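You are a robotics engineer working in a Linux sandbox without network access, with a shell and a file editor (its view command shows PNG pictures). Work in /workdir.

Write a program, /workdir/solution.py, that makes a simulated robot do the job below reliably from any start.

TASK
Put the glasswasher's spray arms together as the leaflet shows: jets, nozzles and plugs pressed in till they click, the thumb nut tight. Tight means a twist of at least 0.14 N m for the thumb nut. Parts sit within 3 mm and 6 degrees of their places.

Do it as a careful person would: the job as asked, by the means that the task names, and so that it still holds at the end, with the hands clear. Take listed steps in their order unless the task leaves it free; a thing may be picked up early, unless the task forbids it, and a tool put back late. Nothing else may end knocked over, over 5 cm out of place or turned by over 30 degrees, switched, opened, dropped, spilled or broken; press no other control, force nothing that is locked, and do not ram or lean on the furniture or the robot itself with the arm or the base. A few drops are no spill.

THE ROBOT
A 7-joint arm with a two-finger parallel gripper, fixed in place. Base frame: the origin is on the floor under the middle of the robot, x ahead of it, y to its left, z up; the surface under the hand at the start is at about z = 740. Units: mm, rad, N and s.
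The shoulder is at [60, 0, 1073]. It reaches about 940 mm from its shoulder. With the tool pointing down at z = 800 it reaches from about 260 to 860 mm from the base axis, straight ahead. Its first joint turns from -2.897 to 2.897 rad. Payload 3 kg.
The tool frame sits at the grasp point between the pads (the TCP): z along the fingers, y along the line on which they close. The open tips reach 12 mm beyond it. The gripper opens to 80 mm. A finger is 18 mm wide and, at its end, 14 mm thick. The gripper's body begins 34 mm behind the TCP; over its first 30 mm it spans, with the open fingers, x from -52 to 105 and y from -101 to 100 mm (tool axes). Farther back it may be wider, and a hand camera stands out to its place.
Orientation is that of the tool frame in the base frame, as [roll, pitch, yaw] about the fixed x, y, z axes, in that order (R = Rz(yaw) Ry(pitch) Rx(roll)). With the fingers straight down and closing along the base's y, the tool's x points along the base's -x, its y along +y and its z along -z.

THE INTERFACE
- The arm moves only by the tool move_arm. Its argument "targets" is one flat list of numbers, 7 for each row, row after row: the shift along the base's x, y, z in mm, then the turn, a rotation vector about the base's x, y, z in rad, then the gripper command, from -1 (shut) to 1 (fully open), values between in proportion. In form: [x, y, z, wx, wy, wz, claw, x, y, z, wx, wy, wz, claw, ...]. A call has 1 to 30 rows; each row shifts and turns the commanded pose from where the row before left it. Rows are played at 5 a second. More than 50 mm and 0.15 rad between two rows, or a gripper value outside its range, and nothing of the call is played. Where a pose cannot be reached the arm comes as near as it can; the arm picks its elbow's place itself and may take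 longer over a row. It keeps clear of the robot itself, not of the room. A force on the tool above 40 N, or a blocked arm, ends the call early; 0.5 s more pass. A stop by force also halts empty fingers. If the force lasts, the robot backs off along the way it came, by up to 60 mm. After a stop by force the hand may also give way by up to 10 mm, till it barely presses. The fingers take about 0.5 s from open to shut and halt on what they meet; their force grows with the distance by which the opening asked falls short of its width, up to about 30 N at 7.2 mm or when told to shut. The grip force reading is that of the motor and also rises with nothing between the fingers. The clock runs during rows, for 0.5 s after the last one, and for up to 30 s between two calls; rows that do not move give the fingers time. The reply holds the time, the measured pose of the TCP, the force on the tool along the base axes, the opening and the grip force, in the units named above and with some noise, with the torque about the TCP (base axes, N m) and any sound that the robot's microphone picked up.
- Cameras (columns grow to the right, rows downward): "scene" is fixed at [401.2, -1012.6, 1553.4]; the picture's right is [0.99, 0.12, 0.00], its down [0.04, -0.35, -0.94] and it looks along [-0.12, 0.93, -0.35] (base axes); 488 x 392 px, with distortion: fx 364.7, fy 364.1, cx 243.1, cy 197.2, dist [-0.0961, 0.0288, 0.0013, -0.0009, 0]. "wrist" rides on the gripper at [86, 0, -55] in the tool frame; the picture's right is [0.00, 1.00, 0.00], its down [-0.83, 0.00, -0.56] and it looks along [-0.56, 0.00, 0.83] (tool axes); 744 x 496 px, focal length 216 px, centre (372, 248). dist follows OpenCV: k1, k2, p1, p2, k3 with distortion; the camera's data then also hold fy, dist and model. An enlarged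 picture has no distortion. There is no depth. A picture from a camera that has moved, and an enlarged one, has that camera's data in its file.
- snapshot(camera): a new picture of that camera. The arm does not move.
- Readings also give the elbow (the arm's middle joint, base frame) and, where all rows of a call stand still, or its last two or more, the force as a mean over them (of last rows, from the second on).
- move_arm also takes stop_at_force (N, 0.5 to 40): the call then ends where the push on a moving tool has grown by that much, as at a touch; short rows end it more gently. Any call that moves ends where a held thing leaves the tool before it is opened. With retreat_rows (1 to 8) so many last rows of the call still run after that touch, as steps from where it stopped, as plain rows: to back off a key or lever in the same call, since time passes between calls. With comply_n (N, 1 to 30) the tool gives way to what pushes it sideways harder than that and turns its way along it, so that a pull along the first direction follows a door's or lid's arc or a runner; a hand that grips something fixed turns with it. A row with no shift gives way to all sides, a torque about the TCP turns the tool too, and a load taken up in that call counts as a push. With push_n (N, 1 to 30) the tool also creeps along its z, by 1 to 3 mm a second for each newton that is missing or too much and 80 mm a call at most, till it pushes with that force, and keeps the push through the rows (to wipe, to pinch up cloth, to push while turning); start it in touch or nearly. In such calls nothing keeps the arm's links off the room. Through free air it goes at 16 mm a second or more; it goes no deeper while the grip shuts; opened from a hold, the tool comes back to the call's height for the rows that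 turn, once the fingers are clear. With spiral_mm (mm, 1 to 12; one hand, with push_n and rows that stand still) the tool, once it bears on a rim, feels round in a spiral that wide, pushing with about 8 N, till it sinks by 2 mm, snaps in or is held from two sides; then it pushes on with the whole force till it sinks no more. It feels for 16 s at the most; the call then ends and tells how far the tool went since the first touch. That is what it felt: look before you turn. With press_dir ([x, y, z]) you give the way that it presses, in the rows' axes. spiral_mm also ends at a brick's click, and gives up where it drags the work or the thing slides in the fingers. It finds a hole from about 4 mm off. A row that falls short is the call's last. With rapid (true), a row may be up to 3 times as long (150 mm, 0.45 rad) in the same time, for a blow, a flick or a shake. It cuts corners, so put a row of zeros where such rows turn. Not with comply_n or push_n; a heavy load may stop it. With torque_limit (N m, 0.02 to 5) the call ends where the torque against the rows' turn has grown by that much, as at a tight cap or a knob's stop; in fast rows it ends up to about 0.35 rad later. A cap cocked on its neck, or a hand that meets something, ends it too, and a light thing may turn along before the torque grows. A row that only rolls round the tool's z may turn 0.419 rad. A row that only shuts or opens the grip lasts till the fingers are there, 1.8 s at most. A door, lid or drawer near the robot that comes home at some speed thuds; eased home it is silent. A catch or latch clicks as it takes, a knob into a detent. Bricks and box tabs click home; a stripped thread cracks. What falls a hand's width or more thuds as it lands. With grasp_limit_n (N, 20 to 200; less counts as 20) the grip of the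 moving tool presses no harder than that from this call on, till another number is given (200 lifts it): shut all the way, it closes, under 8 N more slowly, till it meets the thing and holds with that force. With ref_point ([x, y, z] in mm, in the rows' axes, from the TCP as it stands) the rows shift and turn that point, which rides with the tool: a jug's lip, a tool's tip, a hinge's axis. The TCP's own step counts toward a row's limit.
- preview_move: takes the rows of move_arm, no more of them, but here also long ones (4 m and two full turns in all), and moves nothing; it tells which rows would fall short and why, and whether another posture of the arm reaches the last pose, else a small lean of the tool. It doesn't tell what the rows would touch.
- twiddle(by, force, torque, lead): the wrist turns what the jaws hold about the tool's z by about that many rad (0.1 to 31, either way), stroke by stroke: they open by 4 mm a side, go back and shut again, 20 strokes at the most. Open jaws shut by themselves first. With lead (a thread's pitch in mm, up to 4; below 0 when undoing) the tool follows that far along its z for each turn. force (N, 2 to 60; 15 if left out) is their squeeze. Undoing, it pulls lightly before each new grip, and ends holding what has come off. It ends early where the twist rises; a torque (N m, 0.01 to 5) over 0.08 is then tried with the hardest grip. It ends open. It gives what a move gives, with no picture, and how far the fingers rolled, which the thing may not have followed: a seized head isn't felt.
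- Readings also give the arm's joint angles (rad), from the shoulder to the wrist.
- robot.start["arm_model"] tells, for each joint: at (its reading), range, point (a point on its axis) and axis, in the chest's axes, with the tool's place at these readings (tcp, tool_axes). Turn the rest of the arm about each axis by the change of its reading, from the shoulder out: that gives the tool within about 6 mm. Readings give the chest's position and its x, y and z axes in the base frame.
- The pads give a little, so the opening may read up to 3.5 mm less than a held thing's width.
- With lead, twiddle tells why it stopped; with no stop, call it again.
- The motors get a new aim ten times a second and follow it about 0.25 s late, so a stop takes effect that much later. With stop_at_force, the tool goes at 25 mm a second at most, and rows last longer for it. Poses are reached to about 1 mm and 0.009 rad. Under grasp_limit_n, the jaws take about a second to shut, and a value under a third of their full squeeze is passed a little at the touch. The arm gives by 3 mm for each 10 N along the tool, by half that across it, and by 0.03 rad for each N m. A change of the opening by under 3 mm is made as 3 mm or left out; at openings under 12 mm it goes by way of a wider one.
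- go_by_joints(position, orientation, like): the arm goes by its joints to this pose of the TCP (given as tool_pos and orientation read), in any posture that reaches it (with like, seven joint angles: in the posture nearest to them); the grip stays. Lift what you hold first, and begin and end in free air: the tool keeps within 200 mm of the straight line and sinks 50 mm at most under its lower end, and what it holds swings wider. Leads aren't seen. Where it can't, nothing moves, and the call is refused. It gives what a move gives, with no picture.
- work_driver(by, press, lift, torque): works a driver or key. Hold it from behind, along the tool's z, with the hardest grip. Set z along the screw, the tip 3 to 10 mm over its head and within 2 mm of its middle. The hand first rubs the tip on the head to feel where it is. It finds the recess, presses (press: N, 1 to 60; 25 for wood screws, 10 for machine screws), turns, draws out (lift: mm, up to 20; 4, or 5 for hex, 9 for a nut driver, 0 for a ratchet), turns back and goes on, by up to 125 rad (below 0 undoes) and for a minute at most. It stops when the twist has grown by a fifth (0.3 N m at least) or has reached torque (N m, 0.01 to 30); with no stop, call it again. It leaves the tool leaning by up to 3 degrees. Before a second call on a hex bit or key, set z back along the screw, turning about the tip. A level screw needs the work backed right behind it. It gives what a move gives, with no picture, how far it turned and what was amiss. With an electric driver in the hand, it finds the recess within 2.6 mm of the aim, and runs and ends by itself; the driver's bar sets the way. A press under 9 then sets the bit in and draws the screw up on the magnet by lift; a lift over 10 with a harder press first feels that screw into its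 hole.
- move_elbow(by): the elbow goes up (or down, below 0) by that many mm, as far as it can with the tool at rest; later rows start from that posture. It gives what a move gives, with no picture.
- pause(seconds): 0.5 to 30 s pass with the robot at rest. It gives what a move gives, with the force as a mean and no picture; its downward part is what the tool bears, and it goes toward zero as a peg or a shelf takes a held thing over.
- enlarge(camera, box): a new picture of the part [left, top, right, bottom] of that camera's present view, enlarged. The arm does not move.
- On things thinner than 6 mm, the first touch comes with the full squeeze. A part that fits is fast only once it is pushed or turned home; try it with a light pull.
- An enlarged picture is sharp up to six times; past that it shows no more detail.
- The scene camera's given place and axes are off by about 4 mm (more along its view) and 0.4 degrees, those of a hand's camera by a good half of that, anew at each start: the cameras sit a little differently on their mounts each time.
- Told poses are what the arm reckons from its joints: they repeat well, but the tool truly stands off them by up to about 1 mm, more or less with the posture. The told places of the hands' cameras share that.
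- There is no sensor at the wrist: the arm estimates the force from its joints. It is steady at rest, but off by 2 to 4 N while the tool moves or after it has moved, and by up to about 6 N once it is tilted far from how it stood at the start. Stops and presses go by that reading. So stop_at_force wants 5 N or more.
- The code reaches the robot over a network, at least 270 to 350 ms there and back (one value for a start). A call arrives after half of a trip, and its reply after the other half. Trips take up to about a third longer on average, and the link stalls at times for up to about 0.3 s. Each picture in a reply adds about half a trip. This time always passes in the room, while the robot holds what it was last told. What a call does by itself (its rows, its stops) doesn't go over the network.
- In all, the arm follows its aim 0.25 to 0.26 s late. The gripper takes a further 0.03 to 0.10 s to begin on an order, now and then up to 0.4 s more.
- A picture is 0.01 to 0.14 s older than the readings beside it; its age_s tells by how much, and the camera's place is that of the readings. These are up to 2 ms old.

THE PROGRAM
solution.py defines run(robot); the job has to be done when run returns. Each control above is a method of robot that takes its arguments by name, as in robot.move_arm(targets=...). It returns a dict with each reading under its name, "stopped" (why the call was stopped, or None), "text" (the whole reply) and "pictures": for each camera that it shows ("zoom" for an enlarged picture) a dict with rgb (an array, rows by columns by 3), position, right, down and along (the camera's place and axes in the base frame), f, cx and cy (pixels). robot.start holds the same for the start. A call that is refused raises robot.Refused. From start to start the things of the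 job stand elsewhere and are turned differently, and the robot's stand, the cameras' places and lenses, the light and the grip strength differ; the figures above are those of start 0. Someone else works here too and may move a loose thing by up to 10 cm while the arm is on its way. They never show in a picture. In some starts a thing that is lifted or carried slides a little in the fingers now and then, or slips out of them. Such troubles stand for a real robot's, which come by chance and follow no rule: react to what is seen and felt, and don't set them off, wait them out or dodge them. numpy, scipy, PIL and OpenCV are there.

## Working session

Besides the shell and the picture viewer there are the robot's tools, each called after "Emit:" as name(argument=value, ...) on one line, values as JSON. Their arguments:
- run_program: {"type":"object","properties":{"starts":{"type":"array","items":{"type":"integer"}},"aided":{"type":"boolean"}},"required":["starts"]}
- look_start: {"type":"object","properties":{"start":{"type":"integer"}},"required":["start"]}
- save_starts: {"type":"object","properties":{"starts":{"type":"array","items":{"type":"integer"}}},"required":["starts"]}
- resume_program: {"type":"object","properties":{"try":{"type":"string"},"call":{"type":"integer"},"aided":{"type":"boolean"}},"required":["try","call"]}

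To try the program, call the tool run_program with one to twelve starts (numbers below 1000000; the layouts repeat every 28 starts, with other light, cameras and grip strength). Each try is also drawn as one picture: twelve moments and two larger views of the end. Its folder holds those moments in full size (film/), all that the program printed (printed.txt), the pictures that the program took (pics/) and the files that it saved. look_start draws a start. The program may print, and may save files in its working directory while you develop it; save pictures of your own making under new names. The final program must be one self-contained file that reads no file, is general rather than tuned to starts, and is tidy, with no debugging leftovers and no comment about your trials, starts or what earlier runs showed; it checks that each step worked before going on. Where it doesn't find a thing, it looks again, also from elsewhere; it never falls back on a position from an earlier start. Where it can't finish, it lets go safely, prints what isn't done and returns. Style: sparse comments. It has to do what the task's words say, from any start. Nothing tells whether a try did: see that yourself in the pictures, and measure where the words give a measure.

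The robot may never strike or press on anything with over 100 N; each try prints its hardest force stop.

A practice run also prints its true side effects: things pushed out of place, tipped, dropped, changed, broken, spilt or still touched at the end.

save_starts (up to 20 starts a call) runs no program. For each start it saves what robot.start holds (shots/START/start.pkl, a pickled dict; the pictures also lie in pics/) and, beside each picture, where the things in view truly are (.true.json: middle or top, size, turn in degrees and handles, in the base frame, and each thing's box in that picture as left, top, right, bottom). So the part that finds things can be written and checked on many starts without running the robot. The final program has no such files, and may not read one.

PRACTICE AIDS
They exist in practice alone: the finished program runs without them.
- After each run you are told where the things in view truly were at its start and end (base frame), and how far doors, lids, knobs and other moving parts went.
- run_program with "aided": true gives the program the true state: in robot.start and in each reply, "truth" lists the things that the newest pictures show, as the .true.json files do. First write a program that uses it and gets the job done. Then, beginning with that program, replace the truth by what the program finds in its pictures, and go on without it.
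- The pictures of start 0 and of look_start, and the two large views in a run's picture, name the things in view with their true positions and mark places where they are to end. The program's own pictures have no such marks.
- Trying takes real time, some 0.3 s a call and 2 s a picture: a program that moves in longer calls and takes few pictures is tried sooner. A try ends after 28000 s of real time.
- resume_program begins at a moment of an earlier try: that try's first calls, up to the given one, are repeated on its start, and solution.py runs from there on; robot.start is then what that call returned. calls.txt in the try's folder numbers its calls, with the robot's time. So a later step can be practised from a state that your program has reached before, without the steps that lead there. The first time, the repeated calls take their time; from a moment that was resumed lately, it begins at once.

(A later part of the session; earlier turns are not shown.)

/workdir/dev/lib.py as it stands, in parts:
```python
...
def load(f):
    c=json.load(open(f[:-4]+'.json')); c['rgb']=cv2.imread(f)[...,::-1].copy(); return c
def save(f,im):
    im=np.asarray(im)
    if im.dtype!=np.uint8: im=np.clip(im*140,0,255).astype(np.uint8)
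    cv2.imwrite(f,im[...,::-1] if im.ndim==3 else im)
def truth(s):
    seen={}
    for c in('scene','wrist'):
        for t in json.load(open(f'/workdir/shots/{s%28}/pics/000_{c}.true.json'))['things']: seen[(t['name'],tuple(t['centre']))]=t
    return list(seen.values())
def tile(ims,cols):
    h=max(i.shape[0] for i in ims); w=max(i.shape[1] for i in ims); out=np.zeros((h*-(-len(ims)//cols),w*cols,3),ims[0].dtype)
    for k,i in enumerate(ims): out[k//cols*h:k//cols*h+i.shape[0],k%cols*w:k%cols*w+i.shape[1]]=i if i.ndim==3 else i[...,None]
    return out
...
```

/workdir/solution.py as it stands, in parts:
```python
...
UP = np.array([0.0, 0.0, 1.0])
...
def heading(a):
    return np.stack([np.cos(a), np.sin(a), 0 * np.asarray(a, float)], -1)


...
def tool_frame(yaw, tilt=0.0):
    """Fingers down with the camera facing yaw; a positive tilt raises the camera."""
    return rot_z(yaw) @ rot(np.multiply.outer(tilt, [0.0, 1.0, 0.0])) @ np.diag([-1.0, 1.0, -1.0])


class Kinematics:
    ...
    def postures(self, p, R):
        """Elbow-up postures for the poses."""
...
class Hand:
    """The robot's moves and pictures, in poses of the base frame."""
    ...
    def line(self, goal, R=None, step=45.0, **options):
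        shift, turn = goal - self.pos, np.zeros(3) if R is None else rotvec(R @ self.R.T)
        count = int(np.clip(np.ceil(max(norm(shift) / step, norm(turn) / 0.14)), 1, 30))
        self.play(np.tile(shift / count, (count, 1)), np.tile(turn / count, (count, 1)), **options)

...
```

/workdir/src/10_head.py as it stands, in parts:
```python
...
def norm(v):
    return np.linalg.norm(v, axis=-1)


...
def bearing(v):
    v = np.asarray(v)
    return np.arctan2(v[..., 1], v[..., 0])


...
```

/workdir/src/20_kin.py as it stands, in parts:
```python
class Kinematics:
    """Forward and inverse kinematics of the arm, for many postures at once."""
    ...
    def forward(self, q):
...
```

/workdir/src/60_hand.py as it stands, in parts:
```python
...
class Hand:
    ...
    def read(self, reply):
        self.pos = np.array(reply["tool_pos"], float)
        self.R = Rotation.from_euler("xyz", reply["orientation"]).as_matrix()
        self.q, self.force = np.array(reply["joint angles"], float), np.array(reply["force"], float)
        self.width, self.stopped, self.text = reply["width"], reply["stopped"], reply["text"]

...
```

Emit:
run_program(starts=[0,2,4,6,8,9,13,18,21,23,25,27])

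```text
start 0: the program crashed; ended at 32 s after 23 calls; force stops 0; side effects: none; picture: runs/016_start0/film.png
truly, at the start (base frame, mm): spray arm hub middle [484.0, 575.0, 806.0], turned 6.0 degrees; wash arm middle [291.0, 711.0, 772.0], turned 48.0 degrees; rinse arm middle [217.0, 778.0, 753.0], turned 48.0 degrees; bearing bush middle [745.0, 373.0, 750.0], turned 105.0 degrees; arm spacer middle [759.0, 279.0, 754.0], turned 31.0 degrees; thrust washer middle [713.0, 431.0, 749.0], turned -77.0 degrees; wash jet middle [806.0, 194.0, 752.0], turned 133.0 degrees; wash jet middle [583.0, 209.0, 761.0], turned -45.0 degrees; wash jet middle [773.0, 216.0, 754.0], turned -63.0 degrees; wash jet middle [615.0, 241.0, 761.0], turned -45.0 degrees; wash jet middle [770.0, 157.0, 752.0], turned -92.0 degrees; wash jet middle [532.0, 326.0, 752.0], turned -115.0 degrees; end plug middle [844.0, 322.0, 756.0], turned 79.0 degrees; end plug middle [629.0, 393.0, 763.0], turned 79.0 degrees; rinse nozzle middle [556.0, 191.0, 752.0], turned 75.0 degrees; rinse nozzle middle [713.0, 147.0, 752.0], turned 130.0 degrees
truly, at the end (base frame, mm): spray arm hub middle [484.0, 575.0, 806.0], turned 6.0 degrees; wash arm middle [291.0, 711.0, 772.0], turned 48.0 degrees; rinse arm middle [217.0, 778.0, 753.0], turned 48.0 degrees; bearing bush middle [745.0, 373.0, 750.0], turned 105.0 degrees; arm spacer middle [759.0, 279.0, 754.0], turned 31.0 degrees; thrust washer middle [713.0, 431.0, 749.0], turned -77.0 degrees; wash jet middle [806.0, 194.0, 752.0], turned 133.0 degrees; wash jet middle [583.0, 209.0, 761.0], turned -45.0 degrees; wash jet middle [773.0, 216.0, 754.0], turned -63.0 degrees; wash jet middle [615.0, 241.0, 761.0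], turned -45.0 degrees; wash jet middle [770.0, 157.0, 752.0], turned -92.0 degrees; wash jet middle [532.0, 326.0, 752.0], turned -115.0 degrees; end plug middle [844.0, 322.0, 756.0], turned 79.0 degrees; end plug middle [629.0, 393.0, 763.0], turned 79.0 degrees; rinse nozzle middle [556.0, 191.0, 752.0], turned 75.0 degrees; rinse nozzle middle [713.0, 147.0, 752.0], turned 130.0 degrees
Traceback (most recent call last):
  File "solution.py", line 721, in run
    r=robot.enlarge(camera='wrist',box=[272,50,472,350]); log(r['pictures']['zoom']['rgb'].shape,r['pictures']['zoom']['f'],r.keys(),r['clock'])
                                                                                                                                     ~^^^^^^^^^
KeyError: 'clock'

start 2: the program crashed; ended at 6 s after 5 calls; force stops 0; side effects: none; picture: runs/016_start2/film.png
truly, at the start (base frame, mm): spray arm hub middle [-3.0, 690.0, 806.0], turned 30.0 degrees; wash arm middle [-266.0, 591.0, 772.0], turned 99.0 degrees; rinse arm middle [-375.0, 557.0, 753.0], turned -85.0 degrees; bearing bush middle [185.0, 662.0, 750.0], turned -119.0 degrees; arm spacer middle [321.0, 637.0, 754.0], turned -140.0 degrees; thrust washer middle [159.0, 733.0, 749.0], turned -10.0 degrees; wash jet middle [215.0, 479.0, 761.0], turned -6.0 degrees; wash jet middle [382.0, 665.0, 763.0], turned -118.0 degrees; wash jet middle [356.0, 510.0, 756.0], turned 72.0 degrees; wash jet middle [255.0, 763.0, 756.0], turned 2.0 degrees; end plug middle [120.0, 424.0, 752.0], turned 170.0 degrees; end plug middle [323.0, 559.0, 761.0], turned -6.0 degrees; rinse nozzle middle [209.0, 444.0, 754.0], turned 26.0 degrees; rinse nozzle middle [247.0, 444.0, 752.0], turned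 103.0 degrees; rinse nozzle middle [269.0, 519.0, 762.0], turned -6.0 degrees; rinse nozzle middle [335.0, 438.0, 753.0], turned 108.0 degrees
truly, at the end (base frame, mm): spray arm hub middle [-3.0, 690.0, 806.0], turned 30.0 degrees; wash arm middle [-266.0, 591.0, 772.0], turned 99.0 degrees; rinse arm middle [-375.0, 557.0, 753.0], turned -85.0 degrees; bearing bush middle [185.0, 662.0, 750.0], turned -119.0 degrees; arm spacer middle [321.0, 637.0, 754.0], turned -140.0 degrees; thrust washer middle [159.0, 733.0, 749.0], turned -10.0 degrees; wash jet middle [175.0, 574.0, 761.0], turned 157.0 degrees; wash jet middle [215.0, 479.0, 761.0], turned -6.0 degrees; wash jet middle [382.0, 665.0, 763.0], turned -118.0 degrees; wash jet middle [356.0, 510.0, 756.0], turned 72.0 degrees; wash jet middle [137.0, 602.0, 756.0], turned 25.0 degrees; wash jet middle [255.0, 763.0, 756.0], turned 2.0 degrees; end plug middle [120.0, 424.0, 752.0], turned 170.0 degrees; end plug middle [323.0, 559.0, 761.0], turned -6.0 degrees; rinse nozzle middle [209.0, 444.0, 754.0], turned 26.0 degrees; rinse nozzle middle [247.0, 444.0, 752.0], turned 103.0 degrees
Traceback (most recent call last):
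  File "solution.py", line 700, in run
    H.travel([TABLE],foot+420*heading(aim)+1240*UP,tool_frame(aim,.05))
    ~~~~~~~~^^^^^^^^^^^^^^^^^^^^^^^^^^^^^^^^^^^^^^^^^^^^^^^^^^^^^^^^^^^
  File "solution.py", line 644, in travel
    self.swing(q[1:])
    ~~~~~~~~~~^^^^^^^
  File "solution.py", line 622, in swing
    raise Retry("no way for the arm") from None
<run_path>.Retry: no way for the arm

start 4: the program crashed; ended at 33 s after 23 calls; force stops 0; side effects: none; picture: runs/016_start4/film.png
truly, at the start (base frame, mm): spray arm hub middle [386.0, 486.0, 806.0], turned 180.0 degrees; wash arm middle [83.0, 672.0, 772.0], turned -133.0 degrees; rinse arm middle [48.0, 719.0, 753.0], turned 46.0 degrees; bearing bush middle [535.0, 238.0, 750.0], turned 120.0 degrees; arm spacer middle [561.0, 10.0, 750.0], turned 31.0 degrees; thrust washer middle [585.0, 330.0, 749.0], turned -45.0 degrees; wash jet middle [386.0, 262.0, 751.0], turned 46.0 degrees; wash jet middle [442.0, 138.0, 761.0], turned -45.0 degrees; wash jet middle [680.0, 382.0, 752.0], turned 77.0 degrees; wash jet middle [433.0, 100.0, 760.0], turned 179.0 degrees; wash jet middle [485.0, 288.0, 755.0], turned 7.0 degrees; wash jet middle [674.0, 188.0, 754.0], turned 37.0 degrees; end plug middle [586.0, 361.0, 759.0], turned -173.0 degrees; end plug middle [709.0, 222.0, 756.0], turned -28.0 degrees; rinse nozzle middle [475.0, 171.0, 762.0], turned 167.0 degrees; rinse nozzle middle [513.0, 67.0, 762.0], turned -45.0 degrees
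truly, at the end (base frame, mm): spray arm hub middle [386.0, 486.0, 806.0], turned 180.0 degrees; wash arm middle [83.0, 672.0, 772.0], turned -133.0 degrees; rinse arm middle [48.0, 719.0, 753.0], turned 46.0 degrees; bearing bush middle [535.0, 238.0, 750.0], turned 120.0 degrees; arm spacer middle [561.0, 10.0, 750.0], turned 31.0 degrees; thrust washer middle [585.0, 330.0, 749.0], turned -45.0 degrees; wash jet middle [386.0, 262.0, 751.0], turned 46.0 degrees; wash jet middle [442.0, 138.0, 761.0], turned -45.0 degrees; wash jet middle [680.0, 382.0, 752.0], turned 77.0 degrees; wash jet middle [433.0, 100.0, 760.0], turned 179.0 degrees; wash jet middle [485.0, 288.0, 755.0], turned 7.0 degrees; wash jet middle [674.0, 188.0, 754.0], turned 37.0 degrees; end plug middle [586.0, 361.0, 759.0], turned -173.0 degrees; end plug middle [709.0, 222.0, 756.0], turned -28.0 degrees; rinse nozzle middle [475.0, 171.0, 762.0], turned 167.0 degrees; rinse nozzle middle [513.0, 67.0, 762.0], turned -45.0 degrees
Traceback (most recent call last):
  File "solution.py", line 721, in run
    r=robot.enlarge(camera='wrist',box=[272,50,472,350]); log(r['pictures']['zoom']['rgb'].shape,r['pictures']['zoom']['f'],r.keys(),r['clock'])
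                                                                                                                                     ~^^^^^^^^^
KeyError: 'clock'

start 6: the program crashed; ended at 0 s after 1 calls; force stops 0; side effects: none; picture: runs/016_start6/film.png
truly, at the start (base frame, mm): spray arm hub middle [70.0, 608.0, 806.0], turned 26.0 degrees; wash arm middle [-220.0, 636.0, 772.0], turned 93.0 degrees; rinse arm middle [-320.0, 630.0, 753.0], turned 93.0 degrees; bearing bush middle [345.0, 680.0, 750.0], turned -141.0 degrees; arm spacer middle [474.0, 679.0, 754.0], turned -112.0 degrees; thrust washer middle [375.0, 784.0, 749.0], turned -15.0 degrees; wash jet middle [365.0, 510.0, 761.0], turned 0.0 degrees; wash jet middle [245.0, 596.0, 752.0], turned -142.0 degrees; wash jet middle [409.0, 476.0, 756.0], turned 48.0 degrees; wash jet middle [327.0, 467.0, 763.0], turned 19.0 degrees; wash jet middle [500.0, 762.0, 756.0], turned 50.0 degrees; end plug middle [544.0, 589.0, 755.0], turned 28.0 degrees; rinse nozzle middle [415.0, 510.0, 762.0], turned 0.0 degrees; rinse nozzle middle [465.0, 510.0, 762.0], turned 0.0 degrees; rinse nozzle middle [415.0, 555.0, 762.0], turned 0.0 degrees; rinse nozzle middle [499.0, 492.0, 752.0], turned -30.0 degrees
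truly, at the end (base frame, mm): spray arm hub middle [70.0, 608.0, 806.0], turned 26.0 degrees; wash arm middle [-220.0, 636.0, 772.0], turned 93.0 degrees; rinse arm middle [-320.0, 630.0, 753.0], turned 93.0 degrees; bearing bush middle [345.0, 680.0, 750.0], turned -141.0 degrees; arm spacer middle [474.0, 679.0, 754.0], turned -112.0 degrees; thrust washer middle [375.0, 784.0, 749.0], turned -15.0 degrees; wash jet middle [365.0, 510.0, 761.0], turned 0.0 degrees; wash jet middle [245.0, 596.0, 752.0], turned -142.0 degrees; wash jet middle [409.0, 476.0, 756.0], turned 48.0 degrees; wash jet middle [327.0, 467.0, 763.0], turned 19.0 degrees; wash jet middle [500.0, 762.0, 756.0], turned 50.0 degrees; end plug middle [544.0, 589.0, 755.0], turned 28.0 degrees; rinse nozzle middle [415.0, 510.0, 762.0], turned 0.0 degrees; rinse nozzle middle [465.0, 510.0, 762.0], turned 0.0 degrees; rinse nozzle middle [415.0, 555.0, 762.0], turned 0.0 degrees; rinse nozzle middle [499.0, 492.0, 752.0], turned -30.0 degrees
Traceback (most recent call last):
  File "solution.py", line 700, in run
    H.travel([TABLE],foot+420*heading(aim)+1240*UP,tool_frame(aim,.05))
    ~~~~~~~~^^^^^^^^^^^^^^^^^^^^^^^^^^^^^^^^^^^^^^^^^^^^^^^^^^^^^^^^^^^
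  File "solution.py", line 644, in travel
    self.swing(q[1:])
    ~~~~~~~~~~^^^^^^^
  File "solution.py", line 622, in swing
    raise Retry("no way for the arm") from None
<run_path>.Retry: no way for the arm

start 8: the program crashed; ended at 30 s after 23 calls; force stops 0; side effects: none; picture: runs/016_start8/film.png
truly, at the start (base frame, mm): spray arm hub middle [-14.0, 626.0, 806.0], turned -127.0 degrees; wash arm middle [-222.0, 620.0, 772.0], turned 89.0 degrees; rinse arm middle [-322.0, 621.0, 753.0], turned 89.0 degrees; bearing bush middle [189.0, 556.0, 746.0], turned 142.0 degrees; arm spacer middle [435.0, 779.0, 754.0], turned 104.0 degrees; thrust washer middle [445.0, 644.0, 749.0], turned 45.0 degrees; wash jet middle [392.0, 650.0, 756.0], turned 158.0 degrees; wash jet middle [315.0, 510.0, 761.0], turned 0.0 degrees; wash jet middle [485.0, 565.0, 752.0], turned -25.0 degrees; wash jet middle [315.0, 555.0, 761.0], turned 0.0 degrees; wash jet middle [242.0, 796.0, 756.0], turned 125.0 degrees; wash jet middle [438.0, 696.0, 756.0], turned 71.0 degrees; end plug middle [196.0, 620.0, 752.0], turned -136.0 degrees; end plug middle [271.0, 698.0, 756.0], turned 46.0 degrees; rinse nozzle middle [350.0, 476.0, 756.0], turned 94.0 degrees; rinse nozzle middle [432.0, 480.0, 752.0], turned 79.0 degrees
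truly, at the end (base frame, mm): spray arm hub middle [-14.0, 626.0, 806.0], turned -127.0 degrees; wash arm middle [-222.0, 620.0, 772.0], turned 89.0 degrees; rinse arm middle [-322.0, 621.0, 753.0], turned 89.0 degrees; bearing bush middle [189.0, 556.0, 746.0], turned 142.0 degrees; arm spacer middle [435.0, 779.0, 754.0], turned 104.0 degrees; thrust washer middle [445.0, 644.0, 749.0], turned 45.0 degrees; wash jet middle [392.0, 650.0, 756.0], turned 158.0 degrees; wash jet middle [315.0, 510.0, 761.0], turned 0.0 degrees; wash jet middle [485.0, 565.0, 752.0], turned -25.0 degrees; wash jet middle [315.0, 555.0, 761.0], turned 0.0 degrees; wash jet middle [242.0, 796.0, 756.0], turned 125.0 degrees; wash jet middle [438.0, 696.0, 756.0], turned 71.0 degrees; end plug middle [196.0, 620.0, 752.0], turned -136.0 degrees; end plug middle [271.0, 698.0, 756.0], turned 46.0 degrees; rinse nozzle middle [350.0, 476.0, 756.0], turned 94.0 degrees; rinse nozzle middle [432.0, 480.0, 752.0], turned 79.0 degrees
Traceback (most recent call last):
  File "solution.py", line 721, in run
    r=robot.enlarge(camera='wrist',box=[272,50,472,350]); log(r['pictures']['zoom']['rgb'].shape,r['pictures']['zoom']['f'],r.keys(),r['clock'])
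                                                                                                                                     ~^^^^^^^^^
KeyError: 'clock'

start 9: the program crashed; ended at 0 s after 1 calls; force stops 0; side effects: none; picture: runs/016_start9/film.png
truly, at the start (base frame, mm): spray arm hub middle [62.0, 548.0, 806.0], turned -122.0 degrees; rinse arm middle [-364.0, 545.0, 753.0], turned 94.0 degrees; bearing bush middle [194.0, 493.0, 746.0], turned 1.0 degrees; arm spacer middle [399.0, 604.0, 754.0], turned 179.0 degrees; thrust washer middle [293.0, 619.0, 749.0], turned -43.0 degrees; wash jet middle [195.0, 637.0, 752.0], turned -64.0 degrees; wash jet middle [315.0, 410.0, 761.0], turned 0.0 degrees; wash jet middle [242.0, 568.0, 756.0], turned 165.0 degrees; wash jet middle [336.0, 366.0, 763.0], turned 73.0 degrees; wash jet middle [195.0, 688.0, 752.0], turned -27.0 degrees; wash jet middle [253.0, 743.0, 752.0], turned -48.0 degrees; end plug middle [482.0, 674.0, 752.0], turned -43.0 degrees; end plug middle [228.0, 404.0, 756.0], turned -118.0 degrees; rinse nozzle middle [365.0, 410.0, 762.0], turned 0.0 degrees; rinse nozzle middle [450.0, 450.0, 752.0], turned 1.0 degrees; rinse nozzle middle [365.0, 455.0, 762.0], turned 0.0 degrees
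truly, at the end (base frame, mm): spray arm hub middle [62.0, 548.0, 806.0], turned -122.0 degrees; rinse arm middle [-364.0, 545.0, 753.0], turned 94.0 degrees; bearing bush middle [194.0, 493.0, 746.0], turned 1.0 degrees; arm spacer middle [399.0, 604.0, 754.0], turned 179.0 degrees; thrust washer middle [293.0, 619.0, 749.0], turned -43.0 degrees; wash jet middle [195.0, 637.0, 752.0], turned -64.0 degrees; wash jet middle [315.0, 410.0, 761.0], turned 0.0 degrees; wash jet middle [242.0, 568.0, 756.0], turned 165.0 degrees; wash jet middle [336.0, 366.0, 763.0], turned 73.0 degrees; wash jet middle [195.0, 688.0, 752.0], turned -27.0 degrees; wash jet middle [253.0, 743.0, 752.0], turned -48.0 degrees; end plug middle [482.0, 674.0, 752.0], turned -43.0 degrees; end plug middle [228.0, 404.0, 756.0], turned -118.0 degrees; rinse nozzle middle [365.0, 410.0, 762.0], turned 0.0 degrees; rinse nozzle middle [450.0, 450.0, 752.0], turned 1.0 degrees; rinse nozzle middle [365.0, 455.0, 762.0], turned 0.0 degrees
Traceback (most recent call last):
  File "solution.py", line 700, in run
    H.travel([TABLE],foot+420*heading(aim)+1240*UP,tool_frame(aim,.05))
    ~~~~~~~~^^^^^^^^^^^^^^^^^^^^^^^^^^^^^^^^^^^^^^^^^^^^^^^^^^^^^^^^^^^
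  File "solution.py", line 644, in travel
    self.swing(q[1:])
    ~~~~~~~~~~^^^^^^^
  File "solution.py", line 622, in swing
    raise Retry("no way for the arm") from None
<run_path>.Retry: no way for the arm

start 13: the program crashed; ended at 4 s after 3 calls; force stops 0; side effects: none; picture: runs/016_start13/film.png
truly, at the start (base frame, mm): spray arm hub middle [6.0, 684.0, 806.0], turned -6.0 degrees; wash arm middle [-260.0, 603.0, 772.0], turned 90.0 degrees; rinse arm middle [-360.0, 602.0, 753.0], turned 90.0 degrees; bearing bush middle [430.0, 637.0, 750.0], turned -30.0 degrees; arm spacer middle [380.0, 625.0, 754.0], turned 0.0 degrees; thrust washer middle [302.0, 644.0, 749.0], turned -96.0 degrees; wash jet middle [227.0, 540.0, 760.0], turned 21.0 degrees; wash jet middle [330.0, 427.0, 760.0], turned -69.0 degrees; wash jet middle [269.0, 427.0, 760.0], turned -48.0 degrees; wash jet middle [315.0, 505.0, 761.0], turned 0.0 degrees; wash jet middle [454.0, 541.0, 756.0], turned 95.0 degrees; wash jet middle [346.0, 744.0, 756.0], turned 156.0 degrees; end plug middle [267.0, 709.0, 756.0], turned 145.0 degrees; end plug middle [295.0, 734.0, 756.0], turned -155.0 degrees; rinse nozzle middle [365.0, 460.0, 762.0], turned 0.0 degrees; rinse nozzle middle [450.0, 447.0, 752.0], turned 179.0 degrees
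truly, at the end (base frame, mm): spray arm hub middle [6.0, 684.0, 806.0], turned -6.0 degrees; wash arm middle [-260.0, 603.0, 772.0], turned 90.0 degrees; rinse arm middle [-360.0, 602.0, 753.0], turned 90.0 degrees; bearing bush middle [430.0, 637.0, 750.0], turned -30.0 degrees; arm spacer middle [380.0, 625.0, 754.0], turned 0.0 degrees; thrust washer middle [302.0, 644.0, 749.0], turned -96.0 degrees; wash jet middle [227.0, 540.0, 760.0], turned 21.0 degrees; wash jet middle [330.0, 427.0, 760.0], turned -69.0 degrees; wash jet middle [269.0, 427.0, 760.0], turned -48.0 degrees; wash jet middle [315.0, 505.0, 761.0], turned 0.0 degrees; wash jet middle [454.0, 541.0, 756.0], turned 95.0 degrees; wash jet middle [346.0, 744.0, 756.0], turned 156.0 degrees; end plug middle [267.0, 709.0, 756.0], turned 145.0 degrees; end plug middle [295.0, 734.0, 756.0], turned -155.0 degrees; rinse nozzle middle [365.0, 460.0, 762.0], turned 0.0 degrees; rinse nozzle middle [450.0, 447.0, 752.0], turned 179.0 degrees
Traceback (most recent call last):
  File "solution.py", line 700, in run
    H.travel([TABLE],foot+420*heading(aim)+1240*UP,tool_frame(aim,.05))
    ~~~~~~~~^^^^^^^^^^^^^^^^^^^^^^^^^^^^^^^^^^^^^^^^^^^^^^^^^^^^^^^^^^^
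  File "solution.py", line 644, in travel
    self.swing(q[1:])
    ~~~~~~~~~~^^^^^^^
  File "solution.py", line 622, in swing
    raise Retry("no way for the arm") from None
<run_path>.Retry: no way for the arm

start 18: the program crashed; ended at 31 s after 23 calls; force stops 0; side effects: none; picture: runs/016_start18/film.png
truly, at the start (base frame, mm): spray arm hub middle [364.0, 443.0, 806.0], turned 173.0 degrees; wash arm middle [223.0, 667.0, 772.0], turned 44.0 degrees; rinse arm middle [131.0, 776.0, 753.0], turned -140.0 degrees; bearing bush middle [655.0, 305.0, 750.0], turned 131.0 degrees; arm spacer middle [689.0, 246.0, 754.0], turned -115.0 degrees; thrust washer middle [715.0, 374.0, 749.0], turned 104.0 degrees; wash jet middle [473.0, 309.0, 752.0], turned -59.0 degrees; wash jet middle [605.0, 66.0, 756.0], turned 17.0 degrees; wash jet middle [717.0, 42.0, 750.0], turned -149.0 degrees; wash jet middle [531.0, 142.0, 756.0], turned 120.0 degrees; wash jet middle [653.0, 390.0, 756.0], turned 156.0 degrees; wash jet middle [854.0, 353.0, 752.0], turned 55.0 degrees; end plug middle [819.0, 209.0, 752.0], turned -12.0 degrees; end plug middle [743.0, 209.0, 756.0], turned 57.0 degrees; rinse nozzle middle [583.0, 138.0, 762.0], turned -45.0 degrees; rinse nozzle middle [619.0, 103.0, 762.0], turned -45.0 degrees
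truly, at the end (base frame, mm): spray arm hub middle [364.0, 443.0, 806.0], turned 173.0 degrees; wash arm middle [223.0, 667.0, 772.0], turned 44.0 degrees; rinse arm middle [131.0, 776.0, 753.0], turned -140.0 degrees; bearing bush middle [655.0, 305.0, 750.0], turned 131.0 degrees; arm spacer middle [689.0, 246.0, 754.0], turned -115.0 degrees; thrust washer middle [715.0, 374.0, 749.0], turned 104.0 degrees; wash jet middle [473.0, 309.0, 752.0], turned -59.0 degrees; wash jet middle [605.0, 66.0, 756.0], turned 17.0 degrees; wash jet middle [717.0, 42.0, 750.0], turned -149.0 degrees; wash jet middle [531.0, 142.0, 756.0], turned 120.0 degrees; wash jet middle [653.0, 390.0, 756.0], turned 156.0 degrees; wash jet middle [854.0, 353.0, 752.0], turned 55.0 degrees; end plug middle [819.0, 209.0, 752.0], turned -12.0 degrees; end plug middle [743.0, 209.0, 756.0], turned 57.0 degrees; rinse nozzle middle [583.0, 138.0, 762.0], turned -45.0 degrees; rinse nozzle middle [619.0, 103.0, 762.0], turned -45.0 degrees
Traceback (most recent call last):
  File "solution.py", line 721, in run
    r=robot.enlarge(camera='wrist',box=[272,50,472,350]); log(r['pictures']['zoom']['rgb'].shape,r['pictures']['zoom']['f'],r.keys(),r['clock'])
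                                                                                                                                     ~^^^^^^^^^
KeyError: 'clock'

start 21: the program crashed; ended at 38 s after 27 calls; force stops 0; side effects: none; picture: runs/016_start21/film.png
truly, at the start (base frame, mm): spray arm hub middle [22.0, 545.0, 806.0], turned 174.0 degrees; wash arm middle [-245.0, 524.0, 772.0], turned 80.0 degrees; rinse arm middle [-299.0, 533.0, 753.0], turned -100.0 degrees; bearing bush middle [366.0, 675.0, 750.0], turned -171.0 degrees; arm spacer middle [380.0, 563.0, 754.0], turned -85.0 degrees; thrust washer middle [254.0, 651.0, 749.0], turned -1.0 degrees; wash jet middle [153.0, 631.0, 752.0], turned 71.0 degrees; wash jet middle [286.0, 414.0, 761.0], turned -1.0 degrees; wash jet middle [143.0, 695.0, 752.0], turned 22.0 degrees; wash jet middle [286.0, 459.0, 761.0], turned -1.0 degrees; wash jet middle [305.0, 679.0, 756.0], turned -54.0 degrees; wash jet middle [128.0, 431.0, 750.0], turned 63.0 degrees; end plug middle [424.0, 393.0, 756.0], turned 59.0 degrees; end plug middle [258.0, 755.0, 752.0], turned 165.0 degrees; rinse nozzle middle [336.0, 413.0, 762.0], turned -1.0 degrees; rinse nozzle middle [330.0, 383.0, 752.0], turned 69.0 degrees
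truly, at the end (base frame, mm): spray arm hub middle [22.0, 545.0, 806.0], turned 174.0 degrees; wash arm middle [-245.0, 524.0, 772.0], turned 80.0 degrees; rinse arm middle [-299.0, 533.0, 753.0], turned -100.0 degrees; bearing bush middle [366.0, 675.0, 750.0], turned -171.0 degrees; arm spacer middle [380.0, 563.0, 754.0], turned -85.0 degrees; thrust washer middle [254.0, 651.0, 749.0], turned -1.0 degrees; wash jet middle [153.0, 631.0, 752.0], turned 71.0 degrees; wash jet middle [286.0, 414.0, 761.0], turned -1.0 degrees; wash jet middle [143.0, 695.0, 752.0], turned 22.0 degrees; wash jet middle [286.0, 459.0, 761.0], turned -1.0 degrees; wash jet middle [305.0, 679.0, 756.0], turned -54.0 degrees; wash jet middle [128.0, 431.0, 750.0], turned 63.0 degrees; end plug middle [424.0, 393.0, 756.0], turned 59.0 degrees; end plug middle [258.0, 755.0, 752.0], turned 165.0 degrees; rinse nozzle middle [336.0, 413.0, 762.0], turned -1.0 degrees; rinse nozzle middle [330.0, 383.0, 752.0], turned 69.0 degrees
Traceback (most recent call last):
  File "solution.py", line 721, in run
    r=robot.enlarge(camera='wrist',box=[272,50,472,350]); log(r['pictures']['zoom']['rgb'].shape,r['pictures']['zoom']['f'],r.keys(),r['clock'])
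                                                                                                                                     ~^^^^^^^^^
KeyError: 'clock'

start 23: the program crashed; ended at 35 s after 25 calls; force stops 0; side effects: none; picture: runs/016_start23/film.png
truly, at the start (base frame, mm): spray arm hub middle [432.0, 533.0, 806.0], turned 132.0 degrees; wash arm middle [203.0, 641.0, 772.0], turned 56.0 degrees; rinse arm middle [115.0, 730.0, 753.0], turned 47.0 degrees; bearing bush middle [548.0, 308.0, 750.0], turned -37.0 degrees; arm spacer middle [617.0, 326.0, 754.0], turned 135.0 degrees; thrust washer middle [676.0, 351.0, 749.0], turned -19.0 degrees; wash jet middle [462.0, 380.0, 750.0], turned 1.0 degrees; wash jet middle [530.0, 72.0, 756.0], turned -62.0 degrees; wash jet middle [588.0, 391.0, 756.0], turned -110.0 degrees; wash jet middle [452.0, 148.0, 756.0], turned 121.0 degrees; wash jet middle [438.0, 263.0, 756.0], turned 147.0 degrees; wash jet middle [655.0, 409.0, 763.0], turned -59.0 degrees; end plug middle [650.0, 109.0, 752.0], turned -137.0 degrees; end plug middle [748.0, 262.0, 756.0], turned -115.0 degrees; rinse nozzle middle [513.0, 138.0, 762.0], turned -45.0 degrees; rinse nozzle middle [587.0, 94.0, 752.0], turned 139.0 degrees
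truly, at the end (base frame, mm): spray arm hub middle [432.0, 533.0, 806.0], turned 132.0 degrees; wash arm middle [203.0, 641.0, 772.0], turned 56.0 degrees; rinse arm middle [115.0, 730.0, 753.0], turned 47.0 degrees; bearing bush middle [548.0, 308.0, 750.0], turned -37.0 degrees; arm spacer middle [617.0, 326.0, 754.0], turned 135.0 degrees; thrust washer middle [676.0, 351.0, 749.0], turned -19.0 degrees; wash jet middle [462.0, 380.0, 750.0], turned 1.0 degrees; wash jet middle [530.0, 72.0, 756.0], turned -62.0 degrees; wash jet middle [588.0, 391.0, 756.0], turned -110.0 degrees; wash jet middle [452.0, 148.0, 756.0], turned 121.0 degrees; wash jet middle [438.0, 263.0, 756.0], turned 147.0 degrees; wash jet middle [655.0, 409.0, 763.0], turned -59.0 degrees; end plug middle [650.0, 109.0, 752.0], turned -137.0 degrees; end plug middle [748.0, 262.0, 756.0], turned -115.0 degrees; rinse nozzle middle [513.0, 138.0, 762.0], turned -45.0 degrees; rinse nozzle middle [587.0, 94.0, 752.0], turned 139.0 degrees
Traceback (most recent call last):
  File "solution.py", line 721, in run
    r=robot.enlarge(camera='wrist',box=[272,50,472,350]); log(r['pictures']['zoom']['rgb'].shape,r['pictures']['zoom']['f'],r.keys(),r['clock'])
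                                                                                                                                     ~^^^^^^^^^
KeyError: 'clock'

start 25: the program crashed; ended at 4 s after 3 calls; force stops 0; side effects: none; picture: runs/016_start25/film.png
truly, at the start (base frame, mm): spray arm hub middle [17.0, 650.0, 806.0], turned -54.0 degrees; wash arm middle [-310.0, 580.0, 772.0], turned -80.0 degrees; rinse arm middle [-379.0, 579.0, 753.0], turned 98.0 degrees; bearing bush middle [211.0, 641.0, 750.0], turned 0.0 degrees; arm spacer middle [364.0, 659.0, 754.0], turned 172.0 degrees; thrust washer middle [172.0, 721.0, 749.0], turned -99.0 degrees; wash jet middle [267.0, 657.0, 756.0], turned 167.0 degrees; wash jet middle [247.0, 477.0, 761.0], turned 0.0 degrees; wash jet middle [430.0, 586.0, 752.0], turned -27.0 degrees; wash jet middle [271.0, 444.0, 759.0], turned 143.0 degrees; wash jet middle [386.0, 761.0, 756.0], turned 166.0 degrees; end plug middle [430.0, 676.0, 752.0], turned 112.0 degrees; end plug middle [223.0, 709.0, 756.0], turned -146.0 degrees; rinse nozzle middle [327.0, 448.0, 752.0], turned 89.0 degrees; rinse nozzle middle [367.0, 446.0, 752.0], turned -84.0 degrees; rinse nozzle middle [297.0, 522.0, 762.0], turned 0.0 degrees
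truly, at the end (base frame, mm): spray arm hub middle [17.0, 650.0, 806.0], turned -54.0 degrees; wash arm middle [-310.0, 580.0, 772.0], turned -80.0 degrees; rinse arm middle [-379.0, 579.0, 753.0], turned 98.0 degrees; bearing bush middle [211.0, 641.0, 750.0], turned 0.0 degrees; arm spacer middle [364.0, 659.0, 754.0], turned 172.0 degrees; thrust washer middle [172.0, 721.0, 749.0], turned -99.0 degrees; wash jet middle [267.0, 657.0, 756.0], turned 167.0 degrees; wash jet middle [247.0, 477.0, 761.0], turned 0.0 degrees; wash jet middle [430.0, 586.0, 752.0], turned -27.0 degrees; wash jet middle [271.0, 444.0, 759.0], turned 143.0 degrees; wash jet middle [364.0, 712.0, 756.0], turned -45.0 degrees; wash jet middle [386.0, 761.0, 756.0], turned 166.0 degrees; end plug middle [430.0, 676.0, 752.0], turned 112.0 degrees; end plug middle [223.0, 709.0, 756.0], turned -146.0 degrees; rinse nozzle middle [327.0, 448.0, 752.0], turned 89.0 degrees; rinse nozzle middle [367.0, 446.0, 752.0], turned -84.0 degrees
Traceback (most recent call last):
  File "solution.py", line 710, in run
    c=(mid+arms.pos)/2; H.travel(obst,*sight_pose(c,bearing(c-foot),.3,540))
                        ~~~~~~~~^^^^^^^^^^^^^^^^^^^^^^^^^^^^^^^^^^^^^^^^^^^^
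  File "solution.py", line 644, in travel
    self.swing(q[1:])
    ~~~~~~~~~~^^^^^^^
  File "solution.py", line 622, in swing
    raise Retry("no way for the arm") from None
<run_path>.Retry: no way for the arm

start 27: the program crashed; ended at 16 s after 11 calls; force stops 0; side effects: none; picture: runs/016_start27/film.png
truly, at the start (base frame, mm): wash arm middle [163.0, 607.0, 772.0], turned 38.0 degrees; rinse arm middle [102.0, 686.0, 753.0], turned 38.0 degrees; bearing bush middle [580.0, 281.0, 750.0], turned -15.0 degrees; arm spacer middle [663.0, 165.0, 754.0], turned 41.0 degrees; thrust washer middle [649.0, 296.0, 749.0], turned -49.0 degrees; wash jet middle [459.0, 296.0, 751.0], turned -97.0 degrees; wash jet middle [518.0, 37.0, 760.0], turned 149.0 degrees; wash jet middle [706.0, 147.0, 754.0], turned -144.0 degrees; wash jet middle [528.0, 144.0, 761.0], turned -49.0 degrees; wash jet middle [436.0, 180.0, 759.0], turned 151.0 degrees; wash jet middle [510.0, 300.0, 752.0], turned 106.0 degrees; end plug middle [707.0, 18.0, 752.0], turned -153.0 degrees; end plug middle [799.0, 184.0, 763.0], turned 44.0 degrees; rinse nozzle middle [462.0, 97.0, 757.0], turned -8.0 degrees; rinse nozzle middle [566.0, -1.0, 752.0], turned -90.0 degrees; rinse nozzle middle [561.0, 106.0, 762.0], turned -49.0 degrees
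truly, at the end (base frame, mm): wash arm middle [163.0, 607.0, 772.0], turned 38.0 degrees; rinse arm middle [102.0, 686.0, 753.0], turned 38.0 degrees; bearing bush middle [580.0, 281.0, 750.0], turned -15.0 degrees; thrust washer middle [649.0, 296.0, 749.0], turned -49.0 degrees; wash jet middle [459.0, 296.0, 751.0], turned -97.0 degrees; wash jet middle [518.0, 37.0, 760.0], turned 149.0 degrees; wash jet middle [528.0, 144.0, 761.0], turned -49.0 degrees; wash jet middle [436.0, 180.0, 759.0], turned 151.0 degrees; wash jet middle [510.0, 300.0, 752.0], turned 106.0 degrees; end plug middle [707.0, 18.0, 752.0], turned -153.0 degrees; rinse nozzle middle [462.0, 97.0, 757.0], turned -8.0 degrees; rinse nozzle middle [566.0, -1.0, 752.0], turned -90.0 degrees; rinse nozzle middle [617.0, 37.0, 759.0], turned 74.0 degrees
Traceback (most recent call last):
  File "solution.py", line 706, in run
    trays.sort(key=lambda t:bearing(t.pos-foot)); parts,arms=trays
                                                  ^^^^^^^^^^
ValueError: not enough values to unpack (expected 2, got 1)
```

```bash
cd /workdir; cat runs/016_start0/log.txt; grep -H -e skip -e '^[1-4] [0-9.-]* \[arr' runs/016*/log.txt | cut -c1-100
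```

```text
0 1.1625649078695501 [array([249.59, 751.63, 739.3 ]), array([690.4, 277.7, 739.3])]
0 [ 0.52 -0.01 -0.1   2.12 -0.    0.84 -0.  ] [ 589.   232.4 1079.7]
-1.4 [ 0.67  0.42 -0.06  1.5  -0.18  1.24  1.66] [ 631.8  366.2 1071.1]
-1.4 [0.03 0.85 0.03 1.44 0.59 1.3  0.74] [696.8 134.3 826.5]
1.6 [ 0.7   0.69  0.01  1.75 -0.79  1.08 -0.78] [591.4 321.7 826.2]
1.6 [ 0.21  0.53 -0.01  1.32  0.21  1.35 -1.86] [ 736.5  181.3 1071. ]
3.0 [ 0.38  0.61  0.05  1.12 -0.03  1.41 -2.99] [ 729.6  288.9 1095.4]
runs/016_start2/log.txt:1 1.3445129529502937 [array([-327.11,  588.58,  739.3 ])]
runs/016_start21/log.txt:1 1.0755792983306232 [array([314.25, 534.57, 739.3 ])]
runs/016_start21/log.txt:2 1.6755792983306232 [array([314.25, 534.57, 739.3 ]), array([-293.12,  534
runs/016_start23/log.txt:1 1.4473575631723703 [array([153.59, 677.41, 739.3 ]), array([592.1, 239. ,
runs/016_start27/log.txt:1 0.39582215369768375 [array([127.99, 661.37, 739.3 ])]
runs/016_start27/log.txt:2 0.9958221536976837 [array([127.99, 661.37, 739.3 ])]
runs/016_start27/log.txt:3 0.9958221536976837 [array([127.99, 661.37, 739.3 ])]
runs/016_start27/log.txt:4 -1.4041778463023162 [array([127.99, 661.37, 739.3 ])]
```

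```bash
cd /workdir; for s in 6 9 13 25 2; do tail -1 runs/016_start$s/calls.txt | cut -c1-420; python3 -c "
import pickle;d=pickle.load(open('shots/$s/start.pkl','rb'));print(d['tool_pos'],d['joint angles'],d['elbow'],d['arm_model']['range'][0])"; done; tail -1 runs/016_start0/log.txt | cut -c1-200
```

```text
[-125.3, 468.7, 1062.5] [1.424, -0.138, 0.51, 2.232, 0.077, 1.03, 1.892] [24.2, 34.0, 1395.9] [-2.86234, 2.86234]
[-16.6, 499.8, 1050.7] [0.438, -0.316, 1.22, 2.232, 0.344, 1.047, 1.464] [-36.9, 39.9, 1382.0] [-2.86234, 2.86234]
2 3.0 s snapshot
[294.2, 461.5, 991.7] [1.093, 0.01, 0.009, 2.276, 0.0, 0.857, 1.1] [99.0, 76.1, 1387.9] [-2.86234, 2.86234]
2 3.3 s snapshot
[64.9, 519.3, 989.4] [1.564, 0.019, -0.002, 2.271, 0.0, 0.853, 1.562] [61.1, 87.9, 1387.0] [-2.86234, 2.86234]
4 4.8 s snapshot
[383.1, 297.7, 1090.0] [0.73, -0.342, 0.014, 2.384, 0.003, 1.1, 0.744] [37.9, -18.1, 1397.9] [-2.86234, 2.86234]
3.0 [ 0.38  0.61  0.05  1.12 -0.03  1.41 -2.99] [ 729.6  288.9 1095.4]tail: cannot open 'runs/016_start6/calls.txt' for reading: No such file or directory
tail: cannot open 'runs/016_start9/calls.txt' for reading: No such file or directory
```

```bash
cd /workdir; cat > dev/t7.py <<'EOF'
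exec(open('dev/lib.py').read())
ims=[]
for s in (0,2,6,9):
    st=pickle.load(open(f'shots/{s}/start.pkl','rb')); c=st['pictures']['scene']; A=np.array([c['right'],c['down'],c['along']])
    def pr(P): return cv2.projectPoints(np.array(P,float)@A.T-A@c['position'],np.zeros(3),np.zeros(3),np.array([[c['f'],0,c['cx']],[0,c['fy'],c['cy']],[0,0,1.]]),np.array(c['dist']))[0][:,0]
    u=pr([[0,0,1250]])[0]; d=norm(np.array(c['position'])-[0,0,1250]); k=d/c['f']*.6
    M=np.array([[k,0,190-k*u[0]],[0,k,280-k*u[1]]]); im=cv2.warpAffine(c['rgb'],M,(380,560),flags=cv2.INTER_CUBIC)
    for x in(-200,-100,0):
        for z in range(1100,1701,100):
            p=M@np.r_[pr([[x,0,z]])[0],1]; cv2.circle(im,tuple(p.astype(int)),2,(255,0,0) if z!=1500 else (0,255,0),-1)
    ims.append(im); print(c['position'])
save('pics/m.png',tile(ims,4))
EOF
python3 dev/t7.py
```

```text
[  401.2 -1012.6  1553.4]
[1741.2 -816.1 2130.3]
[ 657.  -406.8 2053.4]
[ 543.3 -875.9 1483.8]
```

View /workdir/pics/m.png

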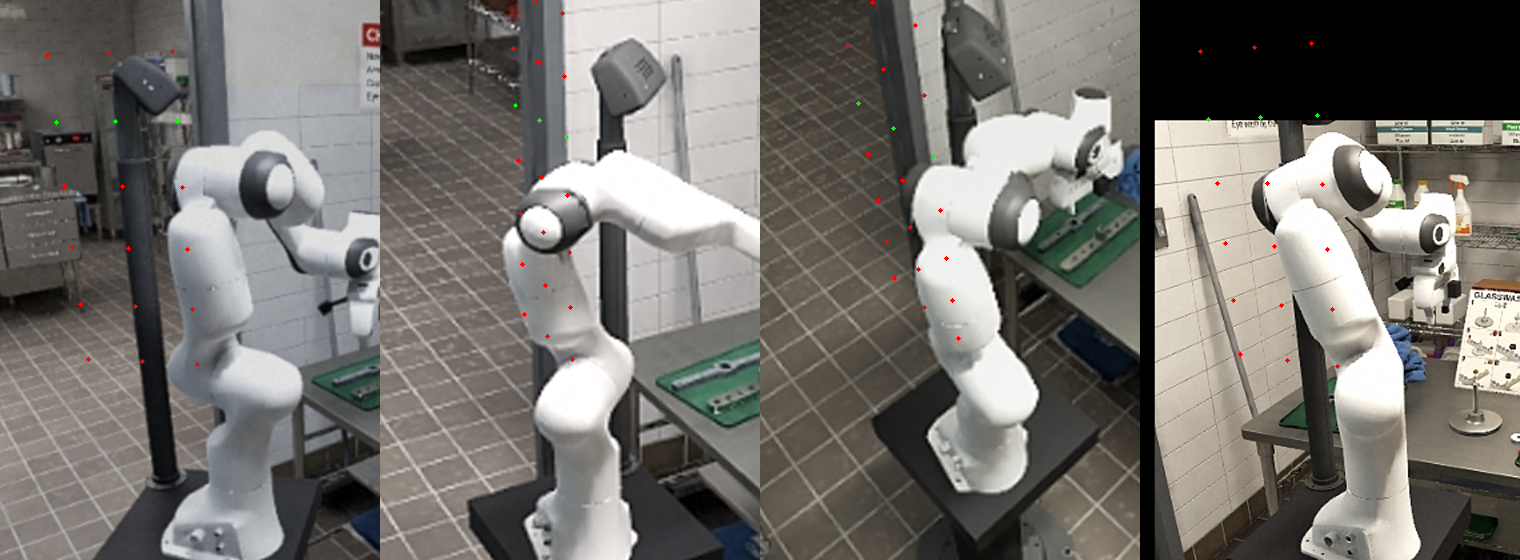

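```bash
cd /workdir; cat > dev/t7.py <<'EOF'
exec(open('dev/lib.py').read())
C=[]
for s in (0,2,6,9):
    st=pickle.load(open(f'shots/{s}/start.pkl','rb')); c=st['pictures']['scene']; A=np.array([c['right'],c['down'],c['along']])
    def pr(P,c=c,A=A): return cv2.projectPoints(np.array(P,float)@A.T-A@c['position'],np.zeros(3),np.zeros(3),np.array([[c['f'],0,c['cx']],[0,c['fy'],c['cy']],[0,0,1.]]),np.array(c['dist']))[0][:,0]
    u=pr([[0,0,1250]])[0]; d=norm(np.array(c['position'])-[0,0,1250]); k=d/c['f']*.6
    C.append(lambda P,pr=pr,k=k,u=u:(pr([P])[0]-u)*k+[190,280])
for n,obs in(('head',{0:(150,85),1:(250,76),2:(215,55)}),('foot',{0:(166,482),1:(243,472),3:(184,484)}),('top',{0:(124,85),1:(231,100),2:(199,70)})):
    r=least_squares(lambda P:np.concatenate([C[i](P)-o for i,o in obs.items()]),[-100,100,1200]); print(n,r.x,r.fun)
print(norm(C[0]([-150,170,1300])-C[0]([-140,170,1300])))
for s in range(28):
    st=pickle.load(open(f'shots/{s}/start.pkl','rb'))
    if abs(st['joint angles'][2])>.1: print(s,st['tool_pos'],st['joint angles'],Kinematics(st).forward(np.array(st['joint angles']))[2][0,2:6].round().tolist())
print([ (s,np.round([np.degrees(bearing(np.array(t['centre'])-[60,0,0])),norm(np.array(t['centre'][:2])-[60,0])]).tolist()) for s in range(28) for t in truth(s) if t['name']=='rinse arm' and t['centre'][0]<0])
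EOF
python3 dev/t7.py
```

```text
head [-114.93  175.23 1551.57] [ 0.01  1.   -1.12 -1.47  1.11  0.35]
foot [-173.53  186.19  723.9 ] [-0.38  3.16 -0.06 -3.7   2.35  0.7 ]
top [-136.66  146.91 1530.08] [  8.6   14.27  -2.51 -14.18  -4.13  -1.46]
5.03366821282911
6 [-125.3, 468.7, 1062.5] [1.424, -0.138, 0.51, 2.232, 0.077, 1.03, 1.892] [[54.0, -43.0, 1386.0], [24.0, 34.0, 1396.0], [-98.0, 385.0, 1269.0], [-98.0, 385.0, 1269.0]]
9 [-16.6, 499.8, 1050.7] [0.438, -0.316, 1.22, 2.232, 0.344, 1.047, 1.464] [[-29.0, -42.0, 1373.0], [-37.0, 40.0, 1382.0], [-25.0, 412.0, 1258.0], [-25.0, 412.0, 1258.0]]
15 [53.0, 376.8, 993.8] [1.197, -0.45, 0.405, 2.712, 0.229, 0.859, 1.414] [[10.0, -128.0, 1358.0], [5.0, -53.0, 1391.0], [39.0, 290.0, 1201.0], [39.0, 290.0, 1201.0]]
22 [96.0, 402.0, 1064.0] [1.288, -0.44, 0.182, 2.534, 0.089, 1.042, 1.408] [[22.0, -129.0, 1359.0], [28.0, -55.0, 1394.0], [82.0, 315.0, 1271.0], [82.0, 315.0, 1271.0]]
27 [483.8, -87.6, 1037.7] [-0.084, -0.307, -0.117, 2.492, -0.042, 0.956, -0.171] [[-35.0, 8.0, 1374.0], [42.0, -8.0, 1399.0], [397.0, -73.0, 1244.0], [397.0, -73.0, 1244.0]]
[(2, [128.0, 707.0]), (6, [121.0, 736.0]), (8, [122.0, 729.0]), (9, [128.0, 691.0]), (11, [116.0, 660.0]), (13, [125.0, 734.0]), (15, [118.0, 684.0]), (16, [121.0, 739.0]), (17, [118.0, 624.0]), (19, [121.0, 701.0]), (20, [125.0, 722.0]), (21, [124.0, 643.0]), (22, [116.0, 729.0]), (25, [127.0, 727.0]), (26, [123.0, 687.0])]
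```

```bash
cd /workdir; cat src/*.py - > solution.py <<'EOF'
def run(robot):
    np.set_printoptions(precision=2,suppress=True,linewidth=200)
    L=open('log.txt','w')
    def log(*a): print(*a,file=L,flush=True)
    H=Hand(robot); foot=H.arm.shoulder*[1,1,0]
    def gap(q):
        J=H.arm.forward(q)[2][0]; P=np.linspace(J[3],J[5],30); return norm(P[:,:2]-[-174,186]).min().round(),norm(P-[-115,175,1550]).min().round()
    def gj(az,r,z,spin=0,tilt=0):
        p=foot+r*heading(np.radians(az))+z*UP; R=tool_frame(np.radians(az+spin),np.radians(tilt)); q=H.arm.postures(p[None],R[None])[0][0]
        try: H.read(robot.go_by_joints(position=p.tolist(),like=q.tolist(),orientation=Rotation.from_matrix(R).as_euler('xyz').tolist())); log(az,r,z,gap(q),gap(H.q),q[:4],H.q[:4])
        except robot.Refused as e: log(az,r,z,gap(q),str(e)[:90])
    for az in(100,110,114,118,122,126,130): gj(az,700,900)
    gj(100,700,900)
    for az in(110,116,122,128,134):
        H.line(foot+700*heading(np.radians(az))+900*UP,tool_frame(np.radians(az))); log('line',az,gap(H.q),H.q[:4],norm(H.pos-foot-700*heading(np.radians(az))-900*UP).round(1),H.stopped)
    gj(100,700,900)
    for az in(112,118,124): gj(az,600,900)
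    gj(80,420,1240)
    for az in(90,96,102,110): gj(az,420,1240)
    gj(80,500,1130)
    for az in(100,106,112,118): gj(az,500,1130)
EOF
```

```text
(no output)
```

Emit:
run_program(starts=[2])

```text
start 2: the program ran to its end; ended at 38 s after 27 calls; force stops 0; side effects: none; picture: runs/017_start2/film.png
truly, at the start (base frame, mm): spray arm hub middle [-3.0, 690.0, 806.0], turned 30.0 degrees; wash arm middle [-266.0, 591.0, 772.0], turned 99.0 degrees; rinse arm middle [-375.0, 557.0, 753.0], turned -85.0 degrees; bearing bush middle [185.0, 662.0, 750.0], turned -119.0 degrees; arm spacer middle [321.0, 637.0, 754.0], turned -140.0 degrees; thrust washer middle [159.0, 733.0, 749.0], turned -10.0 degrees; wash jet middle [215.0, 479.0, 761.0], turned -6.0 degrees; wash jet middle [382.0, 665.0, 763.0], turned -118.0 degrees; wash jet middle [356.0, 510.0, 756.0], turned 72.0 degrees; wash jet middle [255.0, 763.0, 756.0], turned 2.0 degrees; end plug middle [120.0, 424.0, 752.0], turned 170.0 degrees; end plug middle [323.0, 559.0, 761.0], turned -6.0 degrees; rinse nozzle middle [209.0, 444.0, 754.0], turned 26.0 degrees; rinse nozzle middle [247.0, 444.0, 752.0], turned 103.0 degrees; rinse nozzle middle [269.0, 519.0, 762.0], turned -6.0 degrees; rinse nozzle middle [335.0, 438.0, 753.0], turned 108.0 degrees
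truly, at the end (base frame, mm): spray arm hub middle [-3.0, 690.0, 806.0], turned 30.0 degrees; wash arm middle [-266.0, 591.0, 772.0], turned 99.0 degrees; rinse arm middle [-375.0, 557.0, 753.0], turned -85.0 degrees; bearing bush middle [185.0, 662.0, 750.0], turned -119.0 degrees; arm spacer middle [321.0, 637.0, 754.0], turned -140.0 degrees; thrust washer middle [159.0, 733.0, 749.0], turned -10.0 degrees; wash jet middle [175.0, 574.0, 761.0], turned 157.0 degrees; wash jet middle [215.0, 479.0, 761.0], turned -6.0 degrees; wash jet middle [382.0, 665.0, 763.0], turned -118.0 degrees; wash jet middle [356.0, 510.0, 756.0], turned 72.0 degrees; wash jet middle [137.0, 602.0, 756.0], turned 25.0 degrees; wash jet middle [255.0, 763.0, 756.0], turned 2.0 degrees; end plug middle [120.0, 424.0, 752.0], turned 170.0 degrees; end plug middle [323.0, 559.0, 761.0], turned -6.0 degrees; rinse nozzle middle [209.0, 444.0, 754.0], turned 26.0 degrees; rinse nozzle middle [247.0, 444.0, 752.0], turned 103.0 degrees
```

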